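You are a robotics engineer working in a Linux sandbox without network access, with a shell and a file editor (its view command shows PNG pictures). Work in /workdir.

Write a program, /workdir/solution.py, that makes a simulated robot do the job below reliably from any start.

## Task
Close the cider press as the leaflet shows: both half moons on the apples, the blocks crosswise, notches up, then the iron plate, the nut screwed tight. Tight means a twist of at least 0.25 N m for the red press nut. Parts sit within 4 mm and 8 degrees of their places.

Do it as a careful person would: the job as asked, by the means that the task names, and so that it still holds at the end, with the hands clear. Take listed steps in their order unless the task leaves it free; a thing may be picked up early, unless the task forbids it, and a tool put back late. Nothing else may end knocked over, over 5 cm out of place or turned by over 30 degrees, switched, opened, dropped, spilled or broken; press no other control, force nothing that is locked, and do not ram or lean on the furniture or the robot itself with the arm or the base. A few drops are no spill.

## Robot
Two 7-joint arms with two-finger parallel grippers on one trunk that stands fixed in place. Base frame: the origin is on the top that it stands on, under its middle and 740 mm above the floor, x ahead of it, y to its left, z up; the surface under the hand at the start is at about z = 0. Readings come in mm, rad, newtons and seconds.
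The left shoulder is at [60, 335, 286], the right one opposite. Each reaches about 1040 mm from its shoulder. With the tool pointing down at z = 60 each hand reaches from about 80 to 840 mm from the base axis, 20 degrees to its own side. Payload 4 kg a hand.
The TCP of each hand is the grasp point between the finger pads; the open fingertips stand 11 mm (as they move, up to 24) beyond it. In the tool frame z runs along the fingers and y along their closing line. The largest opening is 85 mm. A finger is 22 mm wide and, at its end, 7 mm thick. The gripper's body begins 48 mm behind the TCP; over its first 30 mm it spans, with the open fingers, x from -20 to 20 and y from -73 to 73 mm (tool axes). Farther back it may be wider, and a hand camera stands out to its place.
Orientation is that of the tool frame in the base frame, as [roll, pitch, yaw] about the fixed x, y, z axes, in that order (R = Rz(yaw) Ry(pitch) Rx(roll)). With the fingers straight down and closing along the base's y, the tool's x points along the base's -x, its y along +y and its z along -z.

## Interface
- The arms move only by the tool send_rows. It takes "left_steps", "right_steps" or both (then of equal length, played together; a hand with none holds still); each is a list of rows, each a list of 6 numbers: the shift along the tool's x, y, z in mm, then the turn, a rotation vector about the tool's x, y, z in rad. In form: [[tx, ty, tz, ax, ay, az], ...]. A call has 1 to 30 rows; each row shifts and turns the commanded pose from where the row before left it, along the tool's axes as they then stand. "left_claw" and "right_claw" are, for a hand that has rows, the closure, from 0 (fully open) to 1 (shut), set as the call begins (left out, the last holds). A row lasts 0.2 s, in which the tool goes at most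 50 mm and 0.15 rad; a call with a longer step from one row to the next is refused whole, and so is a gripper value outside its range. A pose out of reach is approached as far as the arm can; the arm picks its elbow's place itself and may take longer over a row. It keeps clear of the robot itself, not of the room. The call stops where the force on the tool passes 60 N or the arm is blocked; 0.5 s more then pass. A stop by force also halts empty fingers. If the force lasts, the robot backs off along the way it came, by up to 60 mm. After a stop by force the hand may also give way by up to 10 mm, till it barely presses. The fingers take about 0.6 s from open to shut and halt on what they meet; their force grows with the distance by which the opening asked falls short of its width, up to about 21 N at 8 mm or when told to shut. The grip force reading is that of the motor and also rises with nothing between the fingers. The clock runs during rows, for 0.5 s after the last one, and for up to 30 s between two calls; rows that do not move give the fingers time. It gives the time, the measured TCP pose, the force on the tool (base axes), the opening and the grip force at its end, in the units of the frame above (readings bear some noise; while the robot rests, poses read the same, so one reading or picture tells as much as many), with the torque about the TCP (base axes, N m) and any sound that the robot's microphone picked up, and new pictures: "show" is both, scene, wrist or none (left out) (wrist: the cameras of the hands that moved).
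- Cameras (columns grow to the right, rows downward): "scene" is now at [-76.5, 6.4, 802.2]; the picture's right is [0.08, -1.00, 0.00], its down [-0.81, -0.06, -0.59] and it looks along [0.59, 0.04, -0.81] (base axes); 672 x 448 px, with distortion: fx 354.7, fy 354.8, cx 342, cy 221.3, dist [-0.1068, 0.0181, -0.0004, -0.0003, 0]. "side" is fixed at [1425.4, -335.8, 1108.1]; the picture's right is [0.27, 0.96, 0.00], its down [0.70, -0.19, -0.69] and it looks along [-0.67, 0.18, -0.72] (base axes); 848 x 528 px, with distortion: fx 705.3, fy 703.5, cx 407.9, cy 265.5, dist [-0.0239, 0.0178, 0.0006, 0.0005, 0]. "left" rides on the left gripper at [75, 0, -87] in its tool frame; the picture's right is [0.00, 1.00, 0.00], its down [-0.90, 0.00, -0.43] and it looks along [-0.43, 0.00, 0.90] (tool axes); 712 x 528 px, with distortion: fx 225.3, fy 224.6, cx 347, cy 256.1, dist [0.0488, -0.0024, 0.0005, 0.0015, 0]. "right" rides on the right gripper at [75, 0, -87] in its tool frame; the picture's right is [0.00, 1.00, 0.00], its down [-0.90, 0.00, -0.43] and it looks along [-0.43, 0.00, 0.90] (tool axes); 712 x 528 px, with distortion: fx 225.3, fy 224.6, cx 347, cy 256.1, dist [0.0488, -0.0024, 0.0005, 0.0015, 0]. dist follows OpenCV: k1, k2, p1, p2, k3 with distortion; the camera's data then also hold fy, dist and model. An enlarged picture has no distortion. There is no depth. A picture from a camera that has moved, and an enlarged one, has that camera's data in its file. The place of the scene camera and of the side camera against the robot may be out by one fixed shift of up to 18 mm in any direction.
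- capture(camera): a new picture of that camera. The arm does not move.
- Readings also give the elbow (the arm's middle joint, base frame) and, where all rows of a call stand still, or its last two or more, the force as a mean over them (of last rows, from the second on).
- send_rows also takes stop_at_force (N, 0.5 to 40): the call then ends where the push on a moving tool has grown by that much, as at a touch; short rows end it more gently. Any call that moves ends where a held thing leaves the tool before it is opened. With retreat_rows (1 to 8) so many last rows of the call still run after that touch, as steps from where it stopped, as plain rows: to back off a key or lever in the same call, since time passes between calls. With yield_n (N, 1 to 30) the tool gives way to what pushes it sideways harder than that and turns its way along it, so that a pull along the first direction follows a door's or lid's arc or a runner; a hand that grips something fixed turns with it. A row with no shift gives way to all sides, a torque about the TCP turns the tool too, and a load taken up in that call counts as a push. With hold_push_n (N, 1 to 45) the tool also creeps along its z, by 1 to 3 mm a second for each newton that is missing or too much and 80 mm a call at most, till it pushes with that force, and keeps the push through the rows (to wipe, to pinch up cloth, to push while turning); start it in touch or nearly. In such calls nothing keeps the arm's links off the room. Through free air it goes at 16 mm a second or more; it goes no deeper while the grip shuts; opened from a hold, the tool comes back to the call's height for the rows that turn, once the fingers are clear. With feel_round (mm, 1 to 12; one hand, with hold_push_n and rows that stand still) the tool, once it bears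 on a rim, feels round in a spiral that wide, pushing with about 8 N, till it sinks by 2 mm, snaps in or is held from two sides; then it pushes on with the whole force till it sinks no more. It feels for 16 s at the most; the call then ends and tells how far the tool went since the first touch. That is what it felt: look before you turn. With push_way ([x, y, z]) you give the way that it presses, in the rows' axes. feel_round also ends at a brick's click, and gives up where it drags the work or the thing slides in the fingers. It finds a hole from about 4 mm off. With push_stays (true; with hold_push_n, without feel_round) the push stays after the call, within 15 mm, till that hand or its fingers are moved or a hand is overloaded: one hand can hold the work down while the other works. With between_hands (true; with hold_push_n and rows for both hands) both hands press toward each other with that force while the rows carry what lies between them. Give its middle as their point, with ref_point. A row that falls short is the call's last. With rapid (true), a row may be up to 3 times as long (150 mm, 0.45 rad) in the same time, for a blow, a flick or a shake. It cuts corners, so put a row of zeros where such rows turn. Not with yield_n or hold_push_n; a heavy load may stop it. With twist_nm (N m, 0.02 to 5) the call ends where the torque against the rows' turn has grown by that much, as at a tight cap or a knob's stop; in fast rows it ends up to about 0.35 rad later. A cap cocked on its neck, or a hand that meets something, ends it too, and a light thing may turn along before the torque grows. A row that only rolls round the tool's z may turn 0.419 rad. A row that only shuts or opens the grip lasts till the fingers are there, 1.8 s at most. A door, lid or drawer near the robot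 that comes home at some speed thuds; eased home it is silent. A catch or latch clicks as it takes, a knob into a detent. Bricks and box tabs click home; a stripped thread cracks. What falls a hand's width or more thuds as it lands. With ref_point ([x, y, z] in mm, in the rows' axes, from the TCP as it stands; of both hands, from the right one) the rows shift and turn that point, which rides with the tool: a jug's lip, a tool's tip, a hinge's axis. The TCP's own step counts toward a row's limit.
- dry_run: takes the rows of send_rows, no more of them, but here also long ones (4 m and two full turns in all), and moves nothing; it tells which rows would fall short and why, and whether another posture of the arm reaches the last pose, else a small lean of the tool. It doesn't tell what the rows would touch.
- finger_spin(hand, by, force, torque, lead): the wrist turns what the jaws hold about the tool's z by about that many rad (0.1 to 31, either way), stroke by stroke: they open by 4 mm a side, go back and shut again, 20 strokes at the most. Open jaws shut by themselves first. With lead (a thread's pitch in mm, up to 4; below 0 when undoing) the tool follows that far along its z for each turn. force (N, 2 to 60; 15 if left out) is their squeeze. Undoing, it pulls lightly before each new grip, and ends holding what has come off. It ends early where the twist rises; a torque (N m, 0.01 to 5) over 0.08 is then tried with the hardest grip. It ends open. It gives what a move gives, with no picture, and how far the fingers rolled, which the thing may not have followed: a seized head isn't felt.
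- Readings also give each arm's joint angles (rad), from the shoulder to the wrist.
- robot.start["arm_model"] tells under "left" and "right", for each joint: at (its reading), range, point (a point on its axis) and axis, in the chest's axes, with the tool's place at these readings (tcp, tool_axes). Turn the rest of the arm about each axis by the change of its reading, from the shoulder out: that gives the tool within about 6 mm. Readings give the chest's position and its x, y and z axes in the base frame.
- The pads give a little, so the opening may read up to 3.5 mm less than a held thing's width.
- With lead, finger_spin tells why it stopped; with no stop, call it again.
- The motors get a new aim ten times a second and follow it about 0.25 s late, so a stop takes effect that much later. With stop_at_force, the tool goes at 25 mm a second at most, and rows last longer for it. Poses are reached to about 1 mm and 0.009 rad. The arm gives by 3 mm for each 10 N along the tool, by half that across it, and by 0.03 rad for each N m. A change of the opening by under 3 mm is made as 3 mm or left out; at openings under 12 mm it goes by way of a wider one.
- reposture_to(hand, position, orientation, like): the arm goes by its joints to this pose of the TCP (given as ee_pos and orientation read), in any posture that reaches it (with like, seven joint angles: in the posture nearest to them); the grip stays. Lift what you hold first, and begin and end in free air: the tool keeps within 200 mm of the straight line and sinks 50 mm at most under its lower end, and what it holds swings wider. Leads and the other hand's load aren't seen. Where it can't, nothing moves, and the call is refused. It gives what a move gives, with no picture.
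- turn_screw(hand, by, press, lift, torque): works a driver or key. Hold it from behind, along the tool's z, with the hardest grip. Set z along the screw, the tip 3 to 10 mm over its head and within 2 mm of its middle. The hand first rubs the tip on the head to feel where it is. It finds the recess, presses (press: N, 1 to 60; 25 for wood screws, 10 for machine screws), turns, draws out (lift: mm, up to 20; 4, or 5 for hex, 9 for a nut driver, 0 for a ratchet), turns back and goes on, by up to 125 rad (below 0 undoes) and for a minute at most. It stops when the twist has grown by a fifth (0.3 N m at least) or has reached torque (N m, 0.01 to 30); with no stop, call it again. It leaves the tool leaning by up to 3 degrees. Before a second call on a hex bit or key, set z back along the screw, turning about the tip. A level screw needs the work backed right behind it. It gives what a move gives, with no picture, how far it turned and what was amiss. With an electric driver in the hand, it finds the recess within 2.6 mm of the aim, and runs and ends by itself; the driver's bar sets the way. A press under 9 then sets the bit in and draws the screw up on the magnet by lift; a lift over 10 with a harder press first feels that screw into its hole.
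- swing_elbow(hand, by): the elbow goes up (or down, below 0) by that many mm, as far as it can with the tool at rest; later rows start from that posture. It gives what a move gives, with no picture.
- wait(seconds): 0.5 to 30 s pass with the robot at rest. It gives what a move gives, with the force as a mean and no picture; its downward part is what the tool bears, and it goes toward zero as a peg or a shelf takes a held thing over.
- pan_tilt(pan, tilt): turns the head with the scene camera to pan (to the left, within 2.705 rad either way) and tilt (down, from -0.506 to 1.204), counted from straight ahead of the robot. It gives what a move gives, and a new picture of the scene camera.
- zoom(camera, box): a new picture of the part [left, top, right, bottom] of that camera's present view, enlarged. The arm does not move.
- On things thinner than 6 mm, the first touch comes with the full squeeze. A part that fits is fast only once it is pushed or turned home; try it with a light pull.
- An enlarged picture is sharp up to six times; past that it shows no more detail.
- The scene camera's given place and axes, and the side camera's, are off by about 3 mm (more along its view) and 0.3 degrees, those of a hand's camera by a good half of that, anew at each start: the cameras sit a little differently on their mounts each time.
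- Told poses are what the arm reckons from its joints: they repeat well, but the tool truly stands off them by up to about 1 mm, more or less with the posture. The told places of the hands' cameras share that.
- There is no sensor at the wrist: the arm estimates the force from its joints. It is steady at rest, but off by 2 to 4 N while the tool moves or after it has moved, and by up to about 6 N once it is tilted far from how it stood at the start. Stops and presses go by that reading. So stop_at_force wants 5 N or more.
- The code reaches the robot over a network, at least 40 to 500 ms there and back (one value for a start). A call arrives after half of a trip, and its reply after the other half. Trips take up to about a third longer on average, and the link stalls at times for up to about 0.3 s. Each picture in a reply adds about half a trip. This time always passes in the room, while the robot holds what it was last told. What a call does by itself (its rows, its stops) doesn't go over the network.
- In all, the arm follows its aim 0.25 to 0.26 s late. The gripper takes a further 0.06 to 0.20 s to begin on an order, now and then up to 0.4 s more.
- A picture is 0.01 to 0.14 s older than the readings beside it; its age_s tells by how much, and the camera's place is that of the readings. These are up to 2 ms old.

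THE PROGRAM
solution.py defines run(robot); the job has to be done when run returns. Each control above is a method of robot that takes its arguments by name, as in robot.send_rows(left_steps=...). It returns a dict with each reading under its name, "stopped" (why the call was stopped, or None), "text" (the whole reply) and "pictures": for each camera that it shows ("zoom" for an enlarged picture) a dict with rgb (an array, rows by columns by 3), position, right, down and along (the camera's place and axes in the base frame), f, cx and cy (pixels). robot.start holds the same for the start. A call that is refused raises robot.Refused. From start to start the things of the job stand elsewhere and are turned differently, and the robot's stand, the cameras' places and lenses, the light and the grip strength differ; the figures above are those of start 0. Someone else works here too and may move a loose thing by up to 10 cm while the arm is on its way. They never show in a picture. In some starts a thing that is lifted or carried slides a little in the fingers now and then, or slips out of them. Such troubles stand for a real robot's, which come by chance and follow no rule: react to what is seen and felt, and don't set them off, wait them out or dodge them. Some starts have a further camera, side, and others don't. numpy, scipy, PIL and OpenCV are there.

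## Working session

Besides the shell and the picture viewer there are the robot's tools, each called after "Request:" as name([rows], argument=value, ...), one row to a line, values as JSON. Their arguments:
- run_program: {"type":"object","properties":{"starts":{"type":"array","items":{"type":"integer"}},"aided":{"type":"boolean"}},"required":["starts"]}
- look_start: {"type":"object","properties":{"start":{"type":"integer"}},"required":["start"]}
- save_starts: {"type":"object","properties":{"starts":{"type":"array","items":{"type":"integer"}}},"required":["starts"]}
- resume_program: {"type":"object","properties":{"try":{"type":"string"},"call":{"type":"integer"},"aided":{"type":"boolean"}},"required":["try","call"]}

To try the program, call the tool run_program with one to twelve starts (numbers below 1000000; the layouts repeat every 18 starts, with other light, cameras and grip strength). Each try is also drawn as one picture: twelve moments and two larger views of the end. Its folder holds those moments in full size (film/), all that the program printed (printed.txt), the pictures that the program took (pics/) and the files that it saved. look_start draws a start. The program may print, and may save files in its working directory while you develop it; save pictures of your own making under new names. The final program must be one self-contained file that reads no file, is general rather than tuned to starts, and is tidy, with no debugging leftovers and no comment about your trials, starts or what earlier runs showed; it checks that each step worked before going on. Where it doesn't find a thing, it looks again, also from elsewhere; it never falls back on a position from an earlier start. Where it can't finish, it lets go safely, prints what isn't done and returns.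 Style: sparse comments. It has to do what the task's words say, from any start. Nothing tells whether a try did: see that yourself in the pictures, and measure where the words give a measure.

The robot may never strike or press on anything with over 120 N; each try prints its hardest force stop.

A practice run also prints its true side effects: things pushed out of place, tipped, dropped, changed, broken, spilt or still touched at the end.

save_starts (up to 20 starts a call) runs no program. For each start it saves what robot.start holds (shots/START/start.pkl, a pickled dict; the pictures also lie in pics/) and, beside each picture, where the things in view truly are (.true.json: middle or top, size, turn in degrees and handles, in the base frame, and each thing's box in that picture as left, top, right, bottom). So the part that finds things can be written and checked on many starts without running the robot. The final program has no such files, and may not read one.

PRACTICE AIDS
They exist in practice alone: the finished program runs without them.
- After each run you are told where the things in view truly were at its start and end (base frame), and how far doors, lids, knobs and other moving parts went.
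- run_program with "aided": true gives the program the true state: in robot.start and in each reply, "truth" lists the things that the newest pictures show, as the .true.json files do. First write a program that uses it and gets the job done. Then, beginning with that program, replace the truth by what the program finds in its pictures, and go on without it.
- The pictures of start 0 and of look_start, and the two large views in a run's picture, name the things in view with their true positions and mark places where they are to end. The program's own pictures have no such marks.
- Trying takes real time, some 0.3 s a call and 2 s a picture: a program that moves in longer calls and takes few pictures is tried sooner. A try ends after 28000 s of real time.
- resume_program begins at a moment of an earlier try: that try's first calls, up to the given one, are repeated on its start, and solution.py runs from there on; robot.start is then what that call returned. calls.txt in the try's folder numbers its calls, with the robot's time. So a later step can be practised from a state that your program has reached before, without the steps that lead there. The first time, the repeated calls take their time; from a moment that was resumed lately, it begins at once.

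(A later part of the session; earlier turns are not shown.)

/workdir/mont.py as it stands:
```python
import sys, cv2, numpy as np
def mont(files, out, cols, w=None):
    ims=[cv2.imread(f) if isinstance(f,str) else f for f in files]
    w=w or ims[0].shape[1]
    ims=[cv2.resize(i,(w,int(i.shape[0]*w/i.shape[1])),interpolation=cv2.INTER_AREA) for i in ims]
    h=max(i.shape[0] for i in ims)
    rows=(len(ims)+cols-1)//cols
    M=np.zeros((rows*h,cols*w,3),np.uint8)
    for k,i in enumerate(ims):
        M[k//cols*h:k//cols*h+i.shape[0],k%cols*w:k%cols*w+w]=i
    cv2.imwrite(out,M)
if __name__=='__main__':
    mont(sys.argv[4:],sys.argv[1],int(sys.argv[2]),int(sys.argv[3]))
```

Request:
run_program(starts=[36,37,38,39,40,41,42,43,44,45,46,47])

```text
start 36: the program ran to its end; ended at 1712 s after 749 calls; force stops 0; side effects: none; picture: runs/027_start36/film.png
truly, at the start (base frame, mm): cider press middle [436.0, -103.0, 135.0], turned 135.0 degrees; half moon plate middle [560.0, 34.0, 28.0], turned -35.0 degrees; half moon plate middle [434.0, 156.0, 28.0], turned -94.0 degrees; oak block middle [676.0, -82.0, 24.0], turned 135.0 degrees; oak block middle [637.0, -121.0, 24.0], turned 135.0 degrees; oak block middle [573.0, -205.0, 24.0], turned 3.0 degrees; oak block middle [771.0, -177.0, 24.0], turned 135.0 degrees; oak block middle [609.0, -288.0, 24.0], turned -126.0 degrees; oak block middle [728.0, -256.0, 24.0], turned 36.0 degrees; iron pressure plate middle [323.0, 49.0, 25.0], turned 29.0 degrees; red press nut middle [309.0, 284.0, 18.0], turned -165.0 degrees; leaflet middle [443.0, -528.0, 133.0], turned 149.0 degrees; press board middle [461.0, -78.0, 6.0], turned 135.0 degrees
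truly, at the end (base frame, mm): cider press middle [436.0, -103.0, 135.0], turned 135.0 degrees; half moon plate middle [404.0, -134.0, 137.0], turned 135.0 degrees; half moon plate middle [455.0, -84.0, 137.0], turned -45.0 degrees; oak block middle [448.0, -128.0, 148.0], turned 45.0 degrees; oak block middle [412.0, -91.0, 148.0], turned -135.0 degrees; oak block middle [411.0, -128.0, 168.0], turned 135.0 degrees; oak block middle [447.0, -128.0, 188.0], turned -135.0 degrees; oak block middle [410.0, -90.0, 188.0], turned 45.0 degrees; oak block middle [448.0, -90.0, 168.0], turned 135.0 degrees; iron pressure plate middle [429.0, -108.0, 213.0], turned 29.0 degrees; red press nut middle [430.0, -109.0, 238.0], turned 102.0 degrees; leaflet middle [443.0, -528.0, 133.0], turned 149.0 degrees
Looking again: the block is not where it was
Looking again: the nut did not come up
Looking again: the nut does not sit in the fingers as expected
The press is closed and its nut is tight.

start 37: the program ran to its end; ended at 1149 s after 520 calls; force stops 0; side effects: none; picture: runs/027_start37/film.png
truly, at the start (base frame, mm): cider press middle [505.0, -103.0, 135.0], turned 135.0 degrees; half moon plate middle [544.0, 84.0, 28.0], turned 135.0 degrees; half moon plate middle [426.0, 201.0, 28.0], turned 135.0 degrees; oak block middle [746.0, -81.0, 24.0], turned 135.0 degrees; oak block middle [707.0, -120.0, 24.0], turned 135.0 degrees; oak block middle [647.0, -253.0, 24.0], turned 28.0 degrees; oak block middle [866.0, -183.0, 24.0], turned -18.0 degrees; oak block middle [787.0, -313.0, 24.0], turned -50.0 degrees; oak block middle [713.0, -332.0, 24.0], turned 121.0 degrees; iron pressure plate middle [362.0, 10.0, 25.0], turned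 164.0 degrees; red press nut middle [252.0, 120.0, 24.0], turned -70.0 degrees; press board middle [530.0, -78.0, 6.0], turned 135.0 degrees; leaflet middle [452.0, -508.0, 133.0], turned 142.0 degrees
truly, at the end (base frame, mm): cider press middle [505.0, -103.0, 135.0], turned 135.0 degrees; half moon plate middle [474.0, -135.0, 138.0], turned 135.0 degrees; half moon plate middle [525.0, -84.0, 137.0], turned -45.0 degrees; oak block middle [481.0, -92.0, 148.0], turned -136.0 degrees; oak block middle [516.0, -128.0, 148.0], turned 44.0 degrees; oak block middle [517.0, -92.0, 168.0], turned 133.0 degrees; oak block middle [481.0, -91.0, 188.0], turned 42.0 degrees; oak block middle [515.0, -129.0, 188.0], turned 42.0 degrees; oak block middle [480.0, -127.0, 168.0], turned 133.0 degrees; iron pressure plate middle [498.0, -110.0, 213.0], turned 12.0 degrees; red press nut middle [498.0, -110.0, 238.0], turned 73.0 degrees; leaflet middle [452.0, -508.0, 133.0], turned 142.0 degrees
The press is closed and its nut is tight.

start 38: the program ran to its end; ended at 1075 s after 579 calls; force stops 0; side effects: none; picture: runs/027_start38/film.png
truly, at the start (base frame, mm): cider press middle [441.0, 224.0, 135.0], turned 87.0 degrees; half moon plate middle [605.0, 321.0, 28.0], turned 87.0 degrees; half moon plate middle [642.0, 475.0, 28.0], turned -35.0 degrees; oak block middle [414.0, 43.0, 24.0], turned 132.0 degrees; oak block middle [564.0, 63.0, 24.0], turned 87.0 degrees; oak block middle [636.0, 107.0, 24.0], turned -104.0 degrees; oak block middle [629.0, -88.0, 24.0], turned 113.0 degrees; oak block middle [503.0, -42.0, 24.0], turned 6.0 degrees; oak block middle [460.0, -134.0, 20.0], turned 12.0 degrees; iron pressure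 plate middle [431.0, 429.0, 25.0], turned 161.0 degrees; red press nut middle [527.0, 579.0, 20.0], turned -108.0 degrees; leaflet middle [165.0, -36.0, 133.0], turned 91.0 degrees; press board middle [476.0, 222.0, 6.0], turned 87.0 degrees
truly, at the end (base frame, mm): cider press middle [441.0, 224.0, 135.0], turned 87.0 degrees; half moon plate middle [467.0, 222.0, 138.0], turned -92.0 degrees; half moon plate middle [396.0, 226.0, 137.0], turned 87.0 degrees; oak block middle [406.0, 226.0, 168.0], turned -94.0 degrees; oak block middle [430.0, 199.0, 188.0], turned -4.0 degrees; oak block middle [430.0, 199.0, 148.0], turned 176.0 degrees; oak block middle [433.0, 250.0, 148.0], turned 177.0 degrees; oak block middle [458.0, 223.0, 168.0], turned -94.0 degrees; oak block middle [434.0, 251.0, 188.0], turned 176.0 degrees; iron pressure plate middle [431.0, 223.0, 213.0], turned 160.0 degrees; red press nut middle [431.0, 224.0, 238.0], turned 24.0 degrees
Looking again: the block does not sit in the fingers as expected
The press is closed and its nut is tight.

start 39: the program ran to its end; ended at 1223 s after 536 calls; force stops 0; side effects: none; picture: runs/027_start39/film.png
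truly, at the start (base frame, mm): cider press middle [508.0, -106.0, 135.0], turned 135.0 degrees; half moon plate middle [546.0, 81.0, 28.0], turned 135.0 degrees; half moon plate middle [429.0, 198.0, 28.0], turned 135.0 degrees; oak block middle [732.0, -49.0, 24.0], turned -52.0 degrees; oak block middle [710.0, -123.0, 24.0], turned 135.0 degrees; oak block middle [671.0, -162.0, 24.0], turned 135.0 degrees; oak block middle [636.0, -270.0, 24.0], turned -97.0 degrees; oak block middle [708.0, -336.0, 24.0], turned 20.0 degrees; oak block middle [769.0, -183.0, 24.0], turned -127.0 degrees; iron pressure plate middle [421.0, 45.0, 25.0], turned 127.0 degrees; red press nut middle [305.0, 168.0, 24.0], turned -12.0 degrees; leaflet middle [479.0, -465.0, 133.0], turned 142.0 degrees; press board middle [533.0, -81.0, 6.0], turned 135.0 degrees
truly, at the end (base frame, mm): cider press middle [508.0, -106.0, 135.0], turned 135.0 degrees; half moon plate middle [476.0, -138.0, 137.0], turned 135.0 degrees; half moon plate middle [526.0, -87.0, 137.0], turned -45.0 degrees; oak block middle [483.0, -94.0, 188.0], turned 45.0 degrees; oak block middle [483.0, -94.0, 148.0], turned 45.0 degrees; oak block middle [483.0, -130.0, 168.0], turned -45.0 degrees; oak block middle [520.0, -94.0, 168.0], turned -45.0 degrees; oak block middle [520.0, -131.0, 148.0], turned 45.0 degrees; oak block middle [520.0, -131.0, 188.0], turned -135.0 degrees; iron pressure plate middle [501.0, -112.0, 213.0], turned -24.0 degrees; red press nut middle [501.0, -112.0, 238.0], turned -98.0 degrees; leaflet middle [479.0, -465.0, 133.0], turned 142.0 degrees
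The press is closed and its nut is tight.

start 40: the program ran to its end; ended at 1334 s after 646 calls; force stops 0; side effects: none; picture: runs/027_start40/film.png
truly, at the start (base frame, mm): cider press middle [505.0, -103.0, 135.0], turned 135.0 degrees; half moon plate middle [603.0, 84.0, 28.0], turned -49.0 degrees; half moon plate middle [456.0, 251.0, 25.0], turned -47.0 degrees; oak block middle [735.0, -50.0, 24.0], turned 177.0 degrees; oak block middle [648.0, -241.0, 24.0], turned 113.0 degrees; oak block middle [668.0, -159.0, 24.0], turned 135.0 degrees; oak block middle [902.0, -195.0, 21.0], turned -24.0 degrees; oak block middle [794.0, -139.0, 24.0], turned 60.0 degrees; oak block middle [710.0, -335.0, 24.0], turned -139.0 degrees; iron pressure plate middle [404.0, 65.0, 25.0], turned 135.0 degrees; red press nut middle [253.0, 156.0, 18.0], turned 64.0 degrees; leaflet middle [451.0, -481.0, 133.0], turned 131.0 degrees; press board middle [530.0, -78.0, 6.0], turned 135.0 degrees
truly, at the end (base frame, mm): cider press middle [505.0, -103.0, 135.0], turned 135.0 degrees; half moon plate middle [472.0, -136.0, 137.0], turned 134.0 degrees; half moon plate middle [523.0, -84.0, 137.0], turned -45.0 degrees; oak block middle [517.0, -128.0, 148.0], turned -135.0 degrees; oak block middle [480.0, -129.0, 168.0], turned 135.0 degrees; oak block middle [517.0, -92.0, 168.0], turned 136.0 degrees; oak block middle [480.0, -91.0, 188.0], turned 45.0 degrees; oak block middle [517.0, -128.0, 188.0], turned 45.0 degrees; oak block middle [480.0, -92.0, 148.0], turned 45.0 degrees; iron pressure plate middle [497.0, -110.0, 213.0], turned -14.0 degrees; red press nut middle [498.0, -110.0, 238.0], turned -75.0 degrees; leaflet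 middle [451.0, -481.0, 133.0], turned 131.0 degrees
Looking again: the left arm did not arrive: None
The press is closed and its nut is tight.

start 41: the program ran to its end; ended at 1170 s after 585 calls; force stops 0; side effects: none; picture: runs/027_start41/film.png
truly, at the start (base frame, mm): cider press middle [434.0, 270.0, 135.0], turned 90.0 degrees; half moon plate middle [614.0, 293.0, 28.0], turned 96.0 degrees; half moon plate middle [594.0, 541.0, 28.0], turned 90.0 degrees; oak block middle [620.0, 115.0, 24.0], turned 90.0 degrees; oak block middle [434.0, 113.0, 24.0], turned 5.0 degrees; oak block middle [386.0, 38.0, 24.0], turned -155.0 degrees; oak block middle [607.0, -80.0, 23.0], turned 94.0 degrees; oak block middle [538.0, 73.0, 24.0], turned 111.0 degrees; oak block middle [437.0, -85.0, 22.0], turned 146.0 degrees; iron pressure plate middle [466.0, 545.0, 25.0], turned -102.0 degrees; red press nut middle [490.0, 664.0, 12.0], turned -139.0 degrees; leaflet middle [179.0, 24.0, 133.0], turned 91.0 degrees; press board middle [470.0, 270.0, 6.0], turned 90.0 degrees
truly, at the end (base frame, mm): cider press middle [435.0, 270.0, 135.0], turned 90.0 degrees; half moon plate middle [390.0, 270.0, 137.0], turned 90.0 degrees; half moon plate middle [461.0, 269.0, 137.0], turned -90.0 degrees; oak block middle [399.0, 270.0, 168.0], turned -90.0 degrees; oak block middle [425.0, 295.0, 148.0], turned 180.0 degrees; oak block middle [425.0, 245.0, 148.0], turned -1.0 degrees; oak block middle [425.0, 296.0, 188.0], turned -180.0 degrees; oak block middle [451.0, 270.0, 168.0], turned -90.0 degrees; oak block middle [425.0, 244.0, 188.0], turned 180.0 degrees; iron pressure plate middle [426.0, 270.0, 213.0], turned -103.0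 degrees; red press nut middle [425.0, 270.0, 238.0], turned 38.0 degrees
Looking again: the block did not come up
Looking again: the block did not come up
The press is closed and its nut is tight.

start 42: the program ran to its end; ended at 1374 s after 588 calls; force stops 0; side effects: none; picture: runs/027_start42/film.png
truly, at the start (base frame, mm): cider press middle [509.0, -108.0, 135.0], turned 134.0 degrees; half moon plate middle [552.0, 78.0, 28.0], turned 134.0 degrees; half moon plate middle [437.0, 198.0, 28.0], turned 134.0 degrees; oak block middle [750.0, -91.0, 24.0], turned 134.0 degrees; oak block middle [761.0, -281.0, 24.0], turned -66.0 degrees; oak block middle [671.0, -168.0, 24.0], turned 134.0 degrees; oak block middle [882.0, -164.0, 12.0], turned 135.0 degrees; oak block middle [803.0, -226.0, 24.0], turned 134.0 degrees; oak block middle [614.0, -239.0, 24.0], turned 98.0 degrees; iron pressure plate middle [293.0, 32.0, 25.0], turned 114.0 degrees; red press nut middle [296.0, 197.0, 13.0], turned 111.0 degrees; press board middle [535.0, -83.0, 6.0], turned 134.0 degrees
truly, at the end (base frame, mm): cider press middle [509.0, -108.0, 135.0], turned 134.0 degrees; half moon plate middle [476.0, -140.0, 138.0], turned 133.0 degrees; half moon plate middle [529.0, -90.0, 137.0], turned -46.0 degrees; oak block middle [523.0, -96.0, 168.0], turned 133.0 degrees; oak block middle [521.0, -133.0, 148.0], turned 43.0 degrees; oak block middle [486.0, -96.0, 148.0], turned 43.0 degrees; oak block middle [486.0, -95.0, 188.0], turned -137.0 degrees; oak block middle [521.0, -133.0, 188.0], turned -138.0 degrees; oak block middle [484.0, -132.0, 168.0], turned 133.0 degrees; iron pressure plate middle [503.0, -114.0, 213.0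], turned 116.0 degrees; red press nut middle [502.0, -114.0, 238.0], turned 101.0 degrees; leaflet middle [418.0, -513.0, 133.0], turned 128.0 degrees
The press is closed and its nut is tight.

start 43: the program ran to its end; ended at 1075 s after 532 calls; force stops 0; side effects: none; picture: runs/027_start43/film.png
truly, at the start (base frame, mm): cider press middle [436.0, -31.0, 135.0], turned 133.0 degrees; half moon plate middle [482.0, 154.0, 28.0], turned 133.0 degrees; half moon plate middle [370.0, 276.0, 28.0], turned 133.0 degrees; oak block middle [670.0, -14.0, 24.0], turned -152.0 degrees; oak block middle [703.0, -126.0, 24.0], turned -64.0 degrees; oak block middle [554.0, -138.0, 24.0], turned -126.0 degrees; oak block middle [791.0, -93.0, 20.0], turned 150.0 degrees; oak block middle [664.0, -286.0, 24.0], turned -48.0 degrees; oak block middle [555.0, -237.0, 24.0], turned -169.0 degrees; iron pressure plate middle [318.0, 133.0, 25.0], turned -106.0 degrees; red press nut middle [206.0, 224.0, 24.0], turned -101.0 degrees; leaflet middle [453.0, -453.0, 133.0], turned 130.0 degrees; press board middle [462.0, -7.0, 6.0], turned 133.0 degrees
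truly, at the end (base frame, mm): cider press middle [436.0, -31.0, 135.0], turned 133.0 degrees; half moon plate middle [403.0, -61.0, 137.0], turned 133.0 degrees; half moon plate middle [456.0, -13.0, 137.0], turned -47.0 degrees; oak block middle [446.0, -56.0, 148.0], turned -138.0 degrees; oak block middle [446.0, -56.0, 188.0], turned 43.0 degrees; oak block middle [411.0, -18.0, 148.0], turned 42.0 degrees; oak block middle [411.0, -18.0, 188.0], turned -138.0 degrees; oak block middle [409.0, -55.0, 168.0], turned -47.0 degrees; oak block middle [448.0, -20.0, 168.0], turned 133.0 degrees; iron pressure plate middle [429.0, -37.0, 213.0], turned 103.0 degrees; red press nut middle [429.0, -37.0, 238.0], turned 85.0 degrees; leaflet middle [453.0, -453.0, 133.0], turned 130.0 degrees
The press is closed and its nut is tight.

start 44: the program ran to its end; ended at 1075 s after 546 calls; force stops 0; side effects: none; picture: runs/027_start44/film.png
truly, at the start (base frame, mm): cider press middle [484.0, 170.0, 135.0], turned 90.0 degrees; half moon plate middle [644.0, 275.0, 28.0], turned 90.0 degrees; half moon plate middle [675.0, 439.0, 28.0], turned -99.0 degrees; oak block middle [656.0, -2.0, 24.0], turned -64.0 degrees; oak block middle [475.0, -6.0, 24.0], turned 56.0 degrees; oak block middle [560.0, 15.0, 24.0], turned 90.0 degrees; oak block middle [659.0, -178.0, 24.0], turned 85.0 degrees; oak block middle [615.0, -119.0, 24.0], turned 90.0 degrees; oak block middle [512.0, -136.0, 24.0], turned 36.0 degrees; iron pressure plate middle [498.0, 352.0, 25.0], turned 125.0 degrees; red press nut middle [513.0, 512.0, 24.0], turned 69.0 degrees; leaflet middle [199.0, -60.0, 133.0], turned 92.0 degrees; press board middle [520.0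, 170.0, 6.0], turned 90.0 degrees
truly, at the end (base frame, mm): cider press middle [485.0, 170.0, 135.0], turned 90.0 degrees; half moon plate middle [440.0, 169.0, 137.0], turned 90.0 degrees; half moon plate middle [512.0, 170.0, 137.0], turned -90.0 degrees; oak block middle [502.0, 169.0, 168.0], turned 88.0 degrees; oak block middle [450.0, 170.0, 168.0], turned 88.0 degrees; oak block middle [477.0, 195.0, 188.0], turned 177.0 degrees; oak block middle [475.0, 144.0, 188.0], turned 178.0 degrees; oak block middle [475.0, 144.0, 148.0], turned -180.0 degrees; oak block middle [476.0, 195.0, 148.0], turned 179.0 degrees; iron pressure plate middle [477.0, 170.0, 213.0], turned 123.0 degrees; red press nut middle [475.0, 170.0, 238.0], turned -151.0 degrees
The press is closed and its nut is tight.

start 45: the program ran to its end; ended at 1173 s after 581 calls; force stops 0; side effects: none; picture: runs/027_start45/film.png
truly, at the start (base frame, mm): cider press middle [484.0, 220.0, 135.0], turned 90.0 degrees; half moon plate middle [644.0, 325.0, 28.0], turned 90.0 degrees; half moon plate middle [647.0, 498.0, 28.0], turned -86.0 degrees; oak block middle [657.0, 103.0, 24.0], turned -116.0 degrees; oak block middle [480.0, 7.0, 24.0], turned 86.0 degrees; oak block middle [560.0, 65.0, 24.0], turned 90.0 degrees; oak block middle [670.0, -69.0, 24.0], turned 90.0 degrees; oak block middle [670.0, 20.0, 24.0], turned 174.0 degrees; oak block middle [557.0, -86.0, 24.0], turned 70.0 degrees; iron pressure plate middle [487.0, 389.0, 25.0], turned 89.0 degrees; red press nut middle [459.0, 531.0, 24.0], turned 40.0 degrees; leaflet middle [210.0, -54.0, 133.0], turned 89.0 degrees; press board middle [520.0, 220.0, 6.0], turned 90.0 degrees
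truly, at the end (base frame, mm): cider press middle [485.0, 220.0, 135.0], turned 90.0 degrees; half moon plate middle [440.0, 220.0, 137.0], turned 90.0 degrees; half moon plate middle [511.0, 220.0, 137.0], turned -90.0 degrees; oak block middle [502.0, 220.0, 168.0], turned 89.0 degrees; oak block middle [475.0, 194.0, 148.0], turned -1.0 degrees; oak block middle [476.0, 245.0, 148.0], turned -1.0 degrees; oak block middle [476.0, 245.0, 188.0], turned 179.0 degrees; oak block middle [475.0, 194.0, 188.0], turned 179.0 degrees; oak block middle [449.0, 220.0, 168.0], turned 90.0 degrees; iron pressure plate middle [477.0, 221.0, 213.0], turned 84.0 degrees; red press nut middle [475.0, 220.0, 238.0], turned -148.0 degrees
Looking again: the right arm finds no clear way
The press is closed and its nut is tight.

start 46: the program ran to its end; ended at 1514 s after 651 calls; force stops 0; side effects: none; picture: runs/027_start46/film.png
truly, at the start (base frame, mm): cider press middle [434.0, 220.0, 135.0], turned 90.0 degrees; half moon plate middle [594.0, 325.0, 28.0], turned 90.0 degrees; half moon plate middle [636.0, 500.0, 28.0], turned -122.0 degrees; oak block middle [621.0, 195.0, 24.0], turned 142.0 degrees; oak block middle [586.0, -11.0, 24.0], turned -106.0 degrees; oak block middle [419.0, -54.0, 24.0], turned 0.0 degrees; oak block middle [670.0, -122.0, 12.0], turned 86.0 degrees; oak block middle [403.0, 55.0, 24.0], turned -1.0 degrees; oak block middle [531.0, -101.0, 24.0], turned -174.0 degrees; iron pressure plate middle [417.0, 393.0, 25.0], turned -87.0 degrees; red press nut middle [390.0, 533.0, 24.0], turned -6.0 degrees; leaflet middle [172.0, -21.0, 133.0], turned 90.0 degrees; press board middle [470.0, 220.0, 6.0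], turned 90.0 degrees
truly, at the end (base frame, mm): cider press middle [435.0, 220.0, 135.0], turned 90.0 degrees; half moon plate middle [390.0, 220.0, 137.0], turned 90.0 degrees; half moon plate middle [462.0, 220.0, 137.0], turned -91.0 degrees; oak block middle [400.0, 220.0, 168.0], turned -90.0 degrees; oak block middle [426.0, 194.0, 148.0], turned 0.0 degrees; oak block middle [452.0, 220.0, 168.0], turned -90.0 degrees; oak block middle [426.0, 246.0, 188.0], turned 0.0 degrees; oak block middle [425.0, 244.0, 148.0], turned -180.0 degrees; oak block middle [425.0, 194.0, 188.0], turned 0.0 degrees; iron pressure plate middle [426.0, 220.0, 213.0], turned -87.0 degrees; red press nut middle [425.0, 220.0, 238.0], turned -122.0 degrees
Looking again: the moon did not come up
Looking again: the left arm did not arrive: stopped in row 9 (left hand): the held thing left the tool; the commanded pose is now the measured one
The press is closed and its nut is tight.

start 47: the program ran to its end; ended at 1060 s after 563 calls; force stops 0; side effects: none; picture: runs/027_start47/film.png
truly, at the start (base frame, mm): cider press middle [518.0, -113.0, 135.0], turned 136.0 degrees; half moon plate middle [631.0, 66.0, 28.0], turned -18.0 degrees; half moon plate middle [437.0, 191.0, 28.0], turned 136.0 degrees; oak block middle [777.0, -86.0, 24.0], turned -51.0 degrees; oak block middle [721.0, -128.0, 24.0], turned 136.0 degrees; oak block middle [682.0, -167.0, 24.0], turned 136.0 degrees; oak block middle [789.0, -235.0, 24.0], turned 122.0 degrees; oak block middle [701.0, -248.0, 24.0], turned 136.0 degrees; oak block middle [613.0, -299.0, 24.0], turned -161.0 degrees; iron pressure plate middle [383.0, 9.0, 25.0], turned -169.0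 degrees; red press nut middle [253.0, 154.0, 13.0], turned -42.0 degrees; leaflet middle [453.0, -491.0, 133.0], turned 141.0 degrees; press board middle [543.0, -87.0, 6.0], turned 136.0 degrees
truly, at the end (base frame, mm): cider press middle [518.0, -113.0, 135.0], turned 135.0 degrees; half moon plate middle [537.0, -95.0, 138.0], turned -45.0 degrees; half moon plate middle [487.0, -144.0, 137.0], turned 135.0 degrees; oak block middle [494.0, -100.0, 188.0], turned -139.0 degrees; oak block middle [530.0, -138.0, 148.0], turned -137.0 degrees; oak block middle [493.0, -137.0, 168.0], turned -48.0 degrees; oak block middle [529.0, -138.0, 188.0], turned -139.0 degrees; oak block middle [495.0, -101.0, 148.0], turned 45.0 degrees; oak block middle [531.0, -102.0, 168.0], turned 133.0 degrees; iron pressure plate middle [511.0, -121.0, 213.0], turned 36.0 degrees; red press nut middle [512.0, -120.0, 238.0], turned -103.0 degrees; leaflet middle [453.0, -491.0, 133.0], turned 141.0 degrees
The press is closed and its nut is tight.
```

```bash
cd /workdir && md5sum solution.py tmp/final_027.py && ls runs/027_start36 runs/027_start36/film && for s in 36 37 38 39 40 41 42 43 44 45 46 47; do echo "== $s"; cat runs/027_start$s/printed.txt; done; tail -n 30 runs/027_start46/calls.txt | cut -c1-220
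```

```text
62da88271d1ce51b15bdb9f2a6771731  solution.py
62da88271d1ce51b15bdb9f2a6771731  tmp/final_027.py
runs/027_start36:
calls.txt
film
film.png
pics
printed.txt
solution.py

runs/027_start36/film:
00_0s.png
01_37s.png
02_99s.png
03_152s.png
04_246s.png
05_416s.png
06_592s.png
07_912s.png
08_1065s.png
09_1245s.png
10_1537s.png
11_1712s.png
== 36
Looking again: the block is not where it was
Looking again: the nut did not come up
Looking again: the nut does not sit in the fingers as expected
The press is closed and its nut is tight.
== 37
The press is closed and its nut is tight.
== 38
Looking again: the block does not sit in the fingers as expected
The press is closed and its nut is tight.
== 39
The press is closed and its nut is tight.
== 40
Looking again: the left arm did not arrive: None
The press is closed and its nut is tight.
== 41
Looking again: the block did not come up
Looking again: the block did not come up
The press is closed and its nut is tight.
== 42
The press is closed and its nut is tight.
== 43
The press is closed and its nut is tight.
== 44
The press is closed and its nut is tight.
== 45
Looking again: the right arm finds no clear way
The press is closed and its nut is tight.
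== 46
Looking again: the moon did not come up
Looking again: the left arm did not arrive: stopped in row 9 (left hand): the held thing left the tool; the commanded pose is now the measured one
The press is closed and its nut is tight.
== 47
The press is closed and its nut is tight.
622 1457.8 s send_rows
623 1459.1 s send_rows
624 1461.1 s send_rows
625 1462.4 s wait
626 1464.2 s send_rows
627 1470.1 s send_rows
628 1472.3 s send_rows
629 1474.2 s send_rows
630 1480.5 s send_rows
631 1481.8 s wait
632 1482.2 s zoom
633 1484.4 s send_rows
634 1485.6 s send_rows
635 1487.7 s send_rows
636 1489.0 s wait
637 1490.9 s send_rows
638 1493.5 s send_rows
639 1494.9 s send_rows
640 1496.2 s wait
641 1497.6 s send_rows
642 1499.0 s wait
643 1500.4 s send_rows
644 1501.8 s wait
645 1503.2 s send_rows
646 1504.5 s wait
647 1506.2 s send_rows
648 1508.0 s send_rows
649 1509.3 s wait
650 1509.7 s zoom
651 1514.3 s send_rows
```

View /workdir/runs/027_start46/film.png

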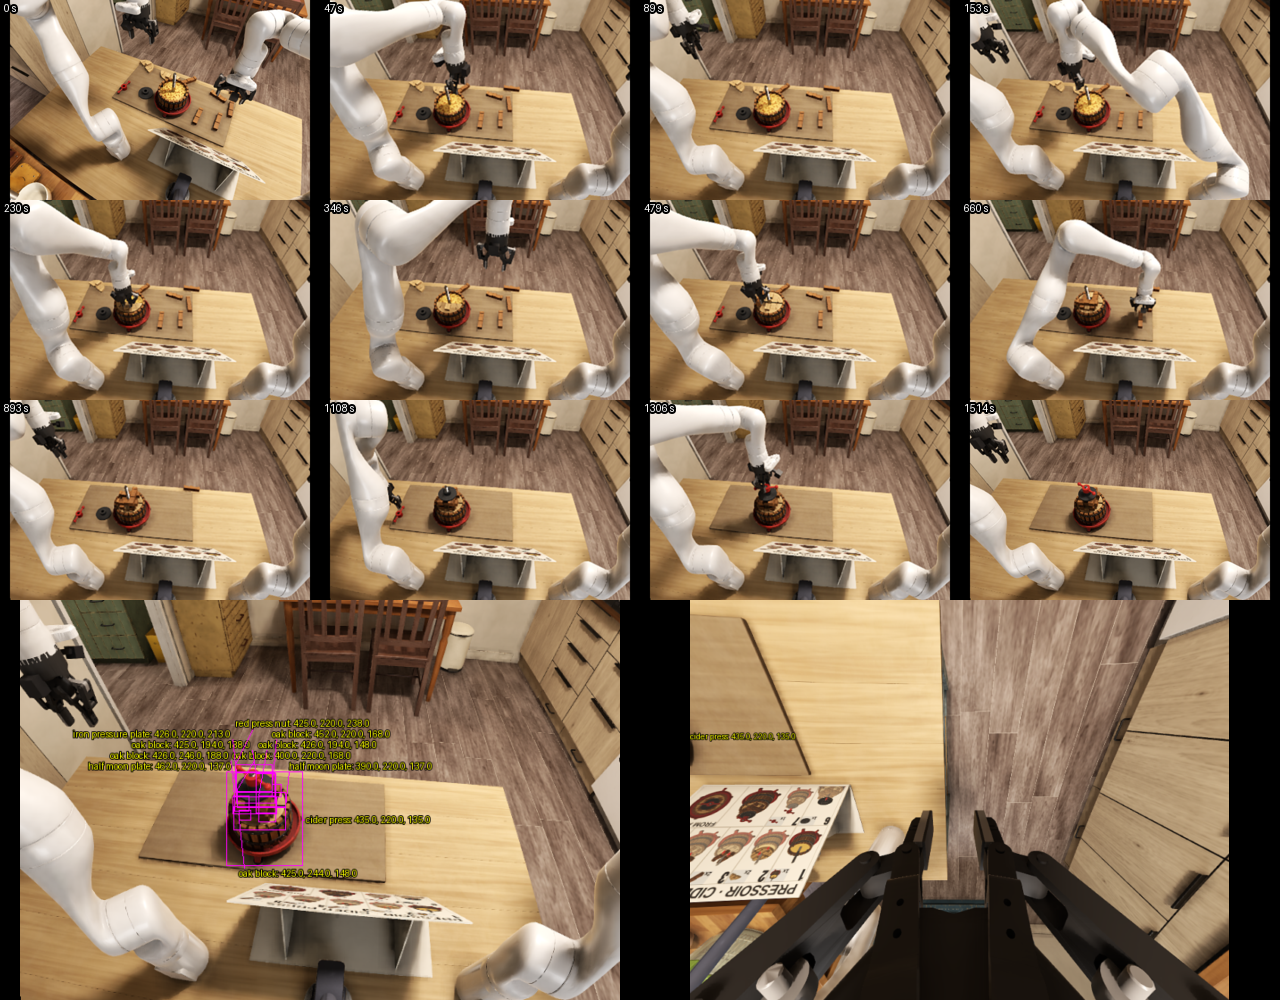

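View /workdir/runs/027_start36/film.png

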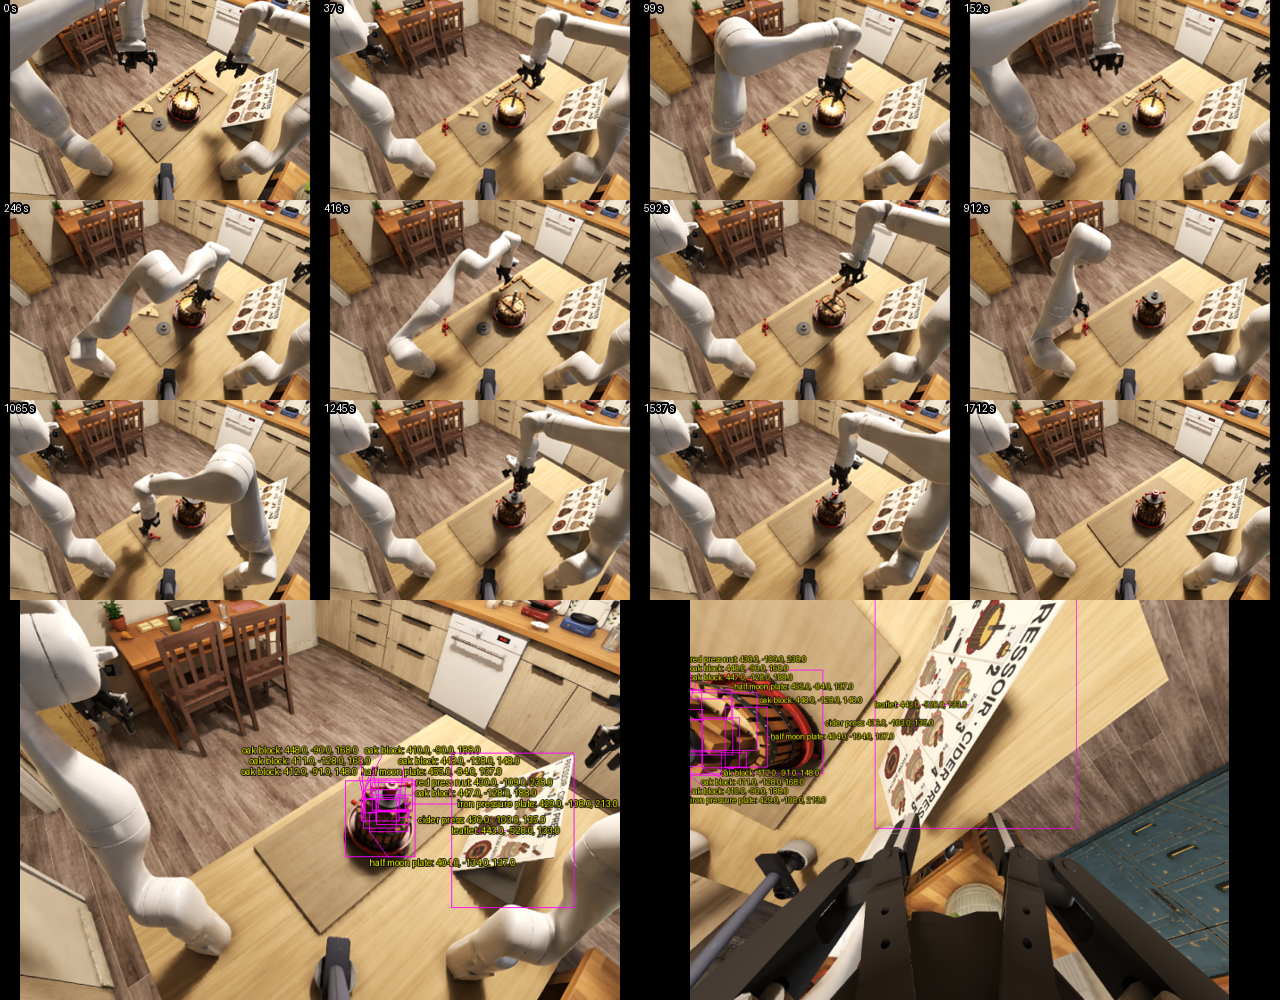

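```bash
cd /workdir && cat > /tmp/chk.py <<'EOF'
import numpy as np
D = {
36: ((436,-103,135),[(404,-134,137,135),(455,-84,137,-45)],[(448,-128,148,45),(412,-91,148,-135),(411,-128,168,135),(447,-128,188,-135),(410,-90,188,45),(448,-90,168,135)],(429,-108),(430,-109)),
37: ((505,-103,135),[(474,-135,138,135),(525,-84,137,-45)],[(481,-92,148,-136),(516,-128,148,44),(517,-92,168,133),(481,-91,188,42),(515,-129,188,42),(480,-127,168,133)],(498,-110),(498,-110)),
38: ((441,224,87),[(467,222,138,-92),(396,226,137,87)],[(406,226,168,-94),(430,199,188,-4),(430,199,148,176),(433,250,148,177),(458,223,168,-94),(434,251,188,176)],(431,223),(431,224)),
39: ((508,-106,135),[(476,-138,137,135),(526,-87,137,-45)],[(483,-94,188,45),(483,-94,148,45),(483,-130,168,-45),(520,-94,168,-45),(520,-131,148,45),(520,-131,188,-135)],(501,-112),(501,-112)),
40: ((505,-103,135),[(472,-136,137,134),(523,-84,137,-45)],[(517,-128,148,-135),(480,-129,168,135),(517,-92,168,136),(480,-91,188,45),(517,-128,188,45),(480,-92,148,45)],(497,-110),(498,-110)),
41: ((435,270,90),[(390,270,137,90),(461,269,137,-90)],[(399,270,168,-90),(425,295,148,180),(425,245,148,-1),(425,296,188,-180),(451,270,168,-90),(425,244,188,180)],(426,270),(425,270)),
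42: ((509,-108,134),[(476,-140,138,133),(529,-90,137,-46)],[(523,-96,168,133),(521,-133,148,43),(486,-96,148,43),(486,-95,188,-137),(521,-133,188,-138),(484,-132,168,133)],(503,-114),(502,-114)),
43: ((436,-31,133),[(403,-61,137,133),(456,-13,137,-47)],[(446,-56,148,-138),(446,-56,188,43),(411,-18,148,42),(411,-18,188,-138),(409,-55,168,-47),(448,-20,168,133)],(429,-37),(429,-37)),
44: ((485,170,90),[(440,169,137,90),(512,170,137,-90)],[(502,169,168,88),(450,170,168,88),(477,195,188,177),(475,144,188,178),(475,144,148,-180),(476,195,148,179)],(477,170),(475,170)),
45: ((485,220,90),[(440,220,137,90),(511,220,137,-90)],[(502,220,168,89),(475,194,148,-1),(476,245,148,-1),(476,245,188,179),(475,194,188,179),(449,220,168,90)],(477,221),(475,220)),
46: ((435,220,90),[(390,220,137,90),(462,220,137,-91)],[(400,220,168,-90),(426,194,148,0),(452,220,168,-90),(426,246,188,0),(425,244,148,-180),(425,194,188,0)],(426,220),(425,220)),
47: ((518,-113,135),[(537,-95,138,-45),(487,-144,137,135)],[(494,-100,188,-139),(530,-138,148,-137),(493,-137,168,-48),(529,-138,188,-139),(495,-101,148,45),(531,-102,168,133)],(511,-121),(512,-120)),
}
w = lambda a, p=180: (a + p/2) % p - p/2
for s, (p, moons, blocks, plate, nut) in D.items():
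    a = np.radians(p[2]); R = np.array([[np.cos(a), np.sin(a)], [-np.sin(a), np.cos(a)]])
    loc = lambda v: R @ (np.array(v[:2]) - p[:2]) - (0, 9.5)
    d, t = [], []
    for m in moons:
        q = loc(m); d.append(np.hypot(q[0], abs(q[1]) - 36)); t.append(abs(w(m[3] - p[2])))
    for b in blocks:
        q = loc(b); mid = b[2] == 168
        q = q[::-1] if mid else q
        d.append(np.hypot(abs(q[0]) - 26, q[1])); t.append(abs(w(b[3] - p[2] - (0 if mid else 90))))
    d += [np.linalg.norm(loc(plate)), np.linalg.norm(loc(nut))]
    print(s, 'worst mm %.1f  worst deg %.0f' % (max(d), max(t)), sorted(b[2] for b in blocks))
EOF
./py /tmp/chk.py
F=""; for s in 36 37 38 39 40 41 42 43 44 45 46 47; do F="$F $(ls runs/027_start$s/pics/*.png runs/027_start$s/pics/*.jpg 2>/dev/null | sort -V | tail -1)"; done; echo $F; ./py mont.py tmp/end27.png 4 400 $F
```

```text
36 worst mm 1.7  worst deg 0 [148, 148, 168, 168, 188, 188]
37 worst mm 1.9  worst deg 3 [148, 148, 168, 168, 188, 188]
38 worst mm 1.6  worst deg 1 [148, 148, 168, 168, 188, 188]
39 worst mm 1.1  worst deg 0 [148, 148, 168, 168, 188, 188]
40 worst mm 1.3  worst deg 1 [148, 148, 168, 168, 188, 188]
41 worst mm 1.1  worst deg 1 [148, 148, 168, 168, 188, 188]
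42 worst mm 2.2  worst deg 2 [148, 148, 168, 168, 188, 188]
43 worst mm 1.1  worst deg 1 [148, 148, 168, 168, 188, 188]
44 worst mm 1.8  worst deg 3 [148, 148, 168, 168, 188, 188]
45 worst mm 1.8  worst deg 1 [148, 148, 168, 168, 188, 188]
46 worst mm 2.1  worst deg 1 [148, 148, 168, 168, 188, 188]
47 worst mm 2.1  worst deg 4 [148, 148, 168, 168, 188, 188]
runs/027_start36/pics/807_zoom.png runs/027_start37/pics/571_zoom.png runs/027_start38/pics/630_zoom.png runs/027_start39/pics/589_zoom.png runs/027_start40/pics/702_zoom.png runs/027_start41/pics/636_zoom.png runs/027_start42/pics/646_zoom.png runs/027_start43/pics/582_zoom.png runs/027_start44/pics/596_zoom.png runs/027_start45/pics/629_zoom.png runs/027_start46/pics/707_zoom.png runs/027_start47/pics/614_zoom.png
```

View /workdir/tmp/end27.png

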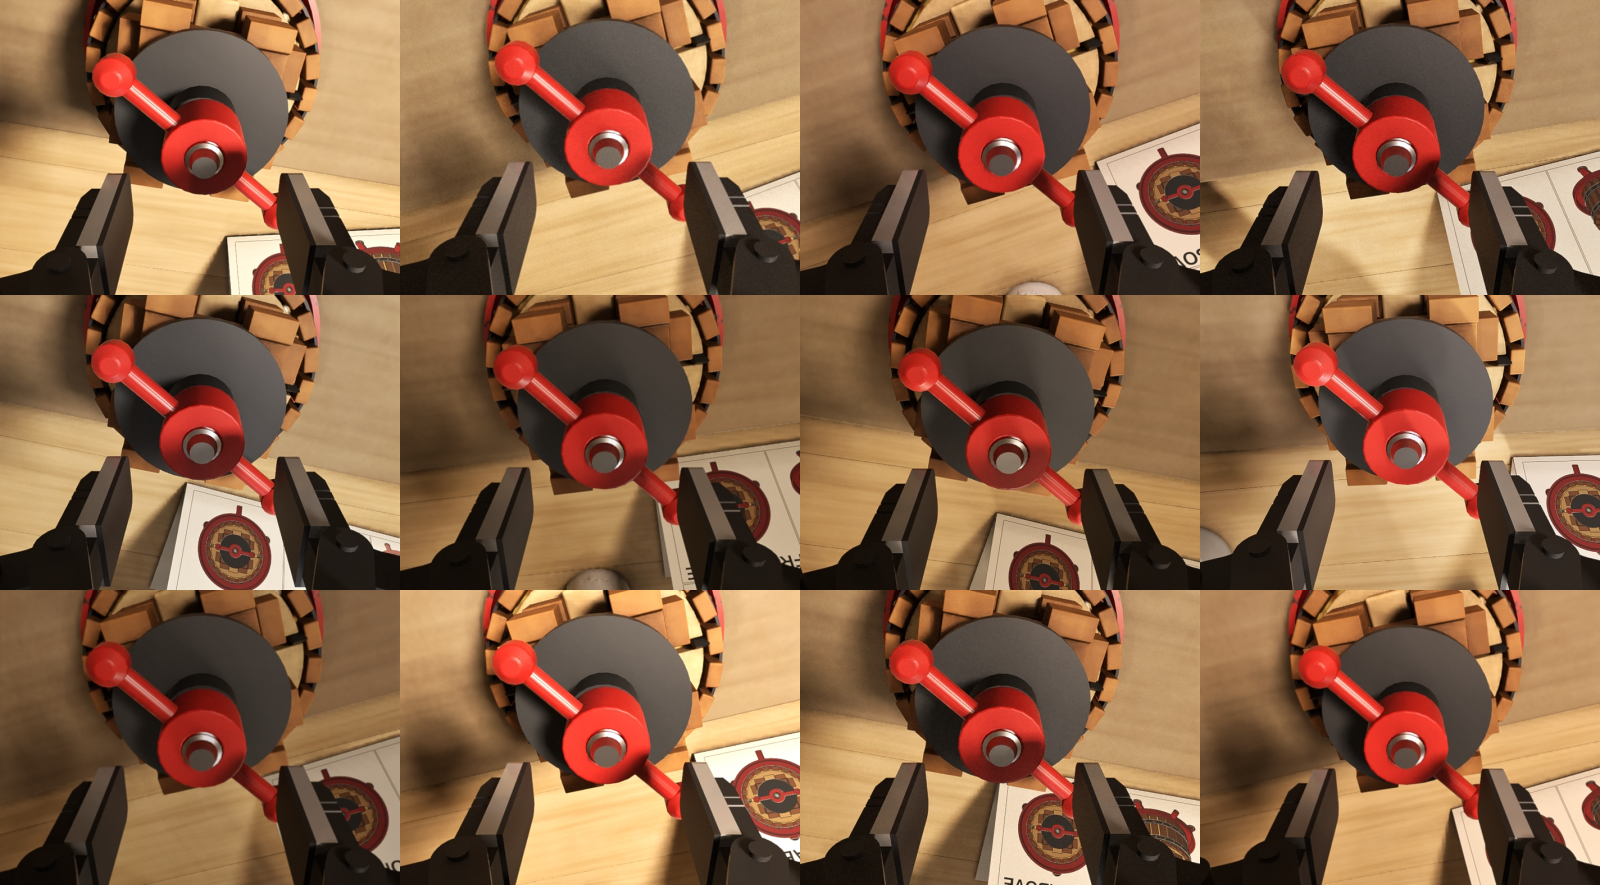

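```bash
cd /workdir && for s in 36 37 38 39 40 41 42 43 44 45 46 47; do echo "== $s"; grep -vE "^[0-9]+ [0-9.]+ s [a-z_]+$" runs/027_start$s/calls.txt | cut -c1-200 | head -12; done; cmp solution.py runs/027_start47/solution.py && echo same file
```

```text
== 36
== 37
== 38
== 39
== 40
== 41
== 42
== 43
== 44
== 45
== 46
== 47
same file
```

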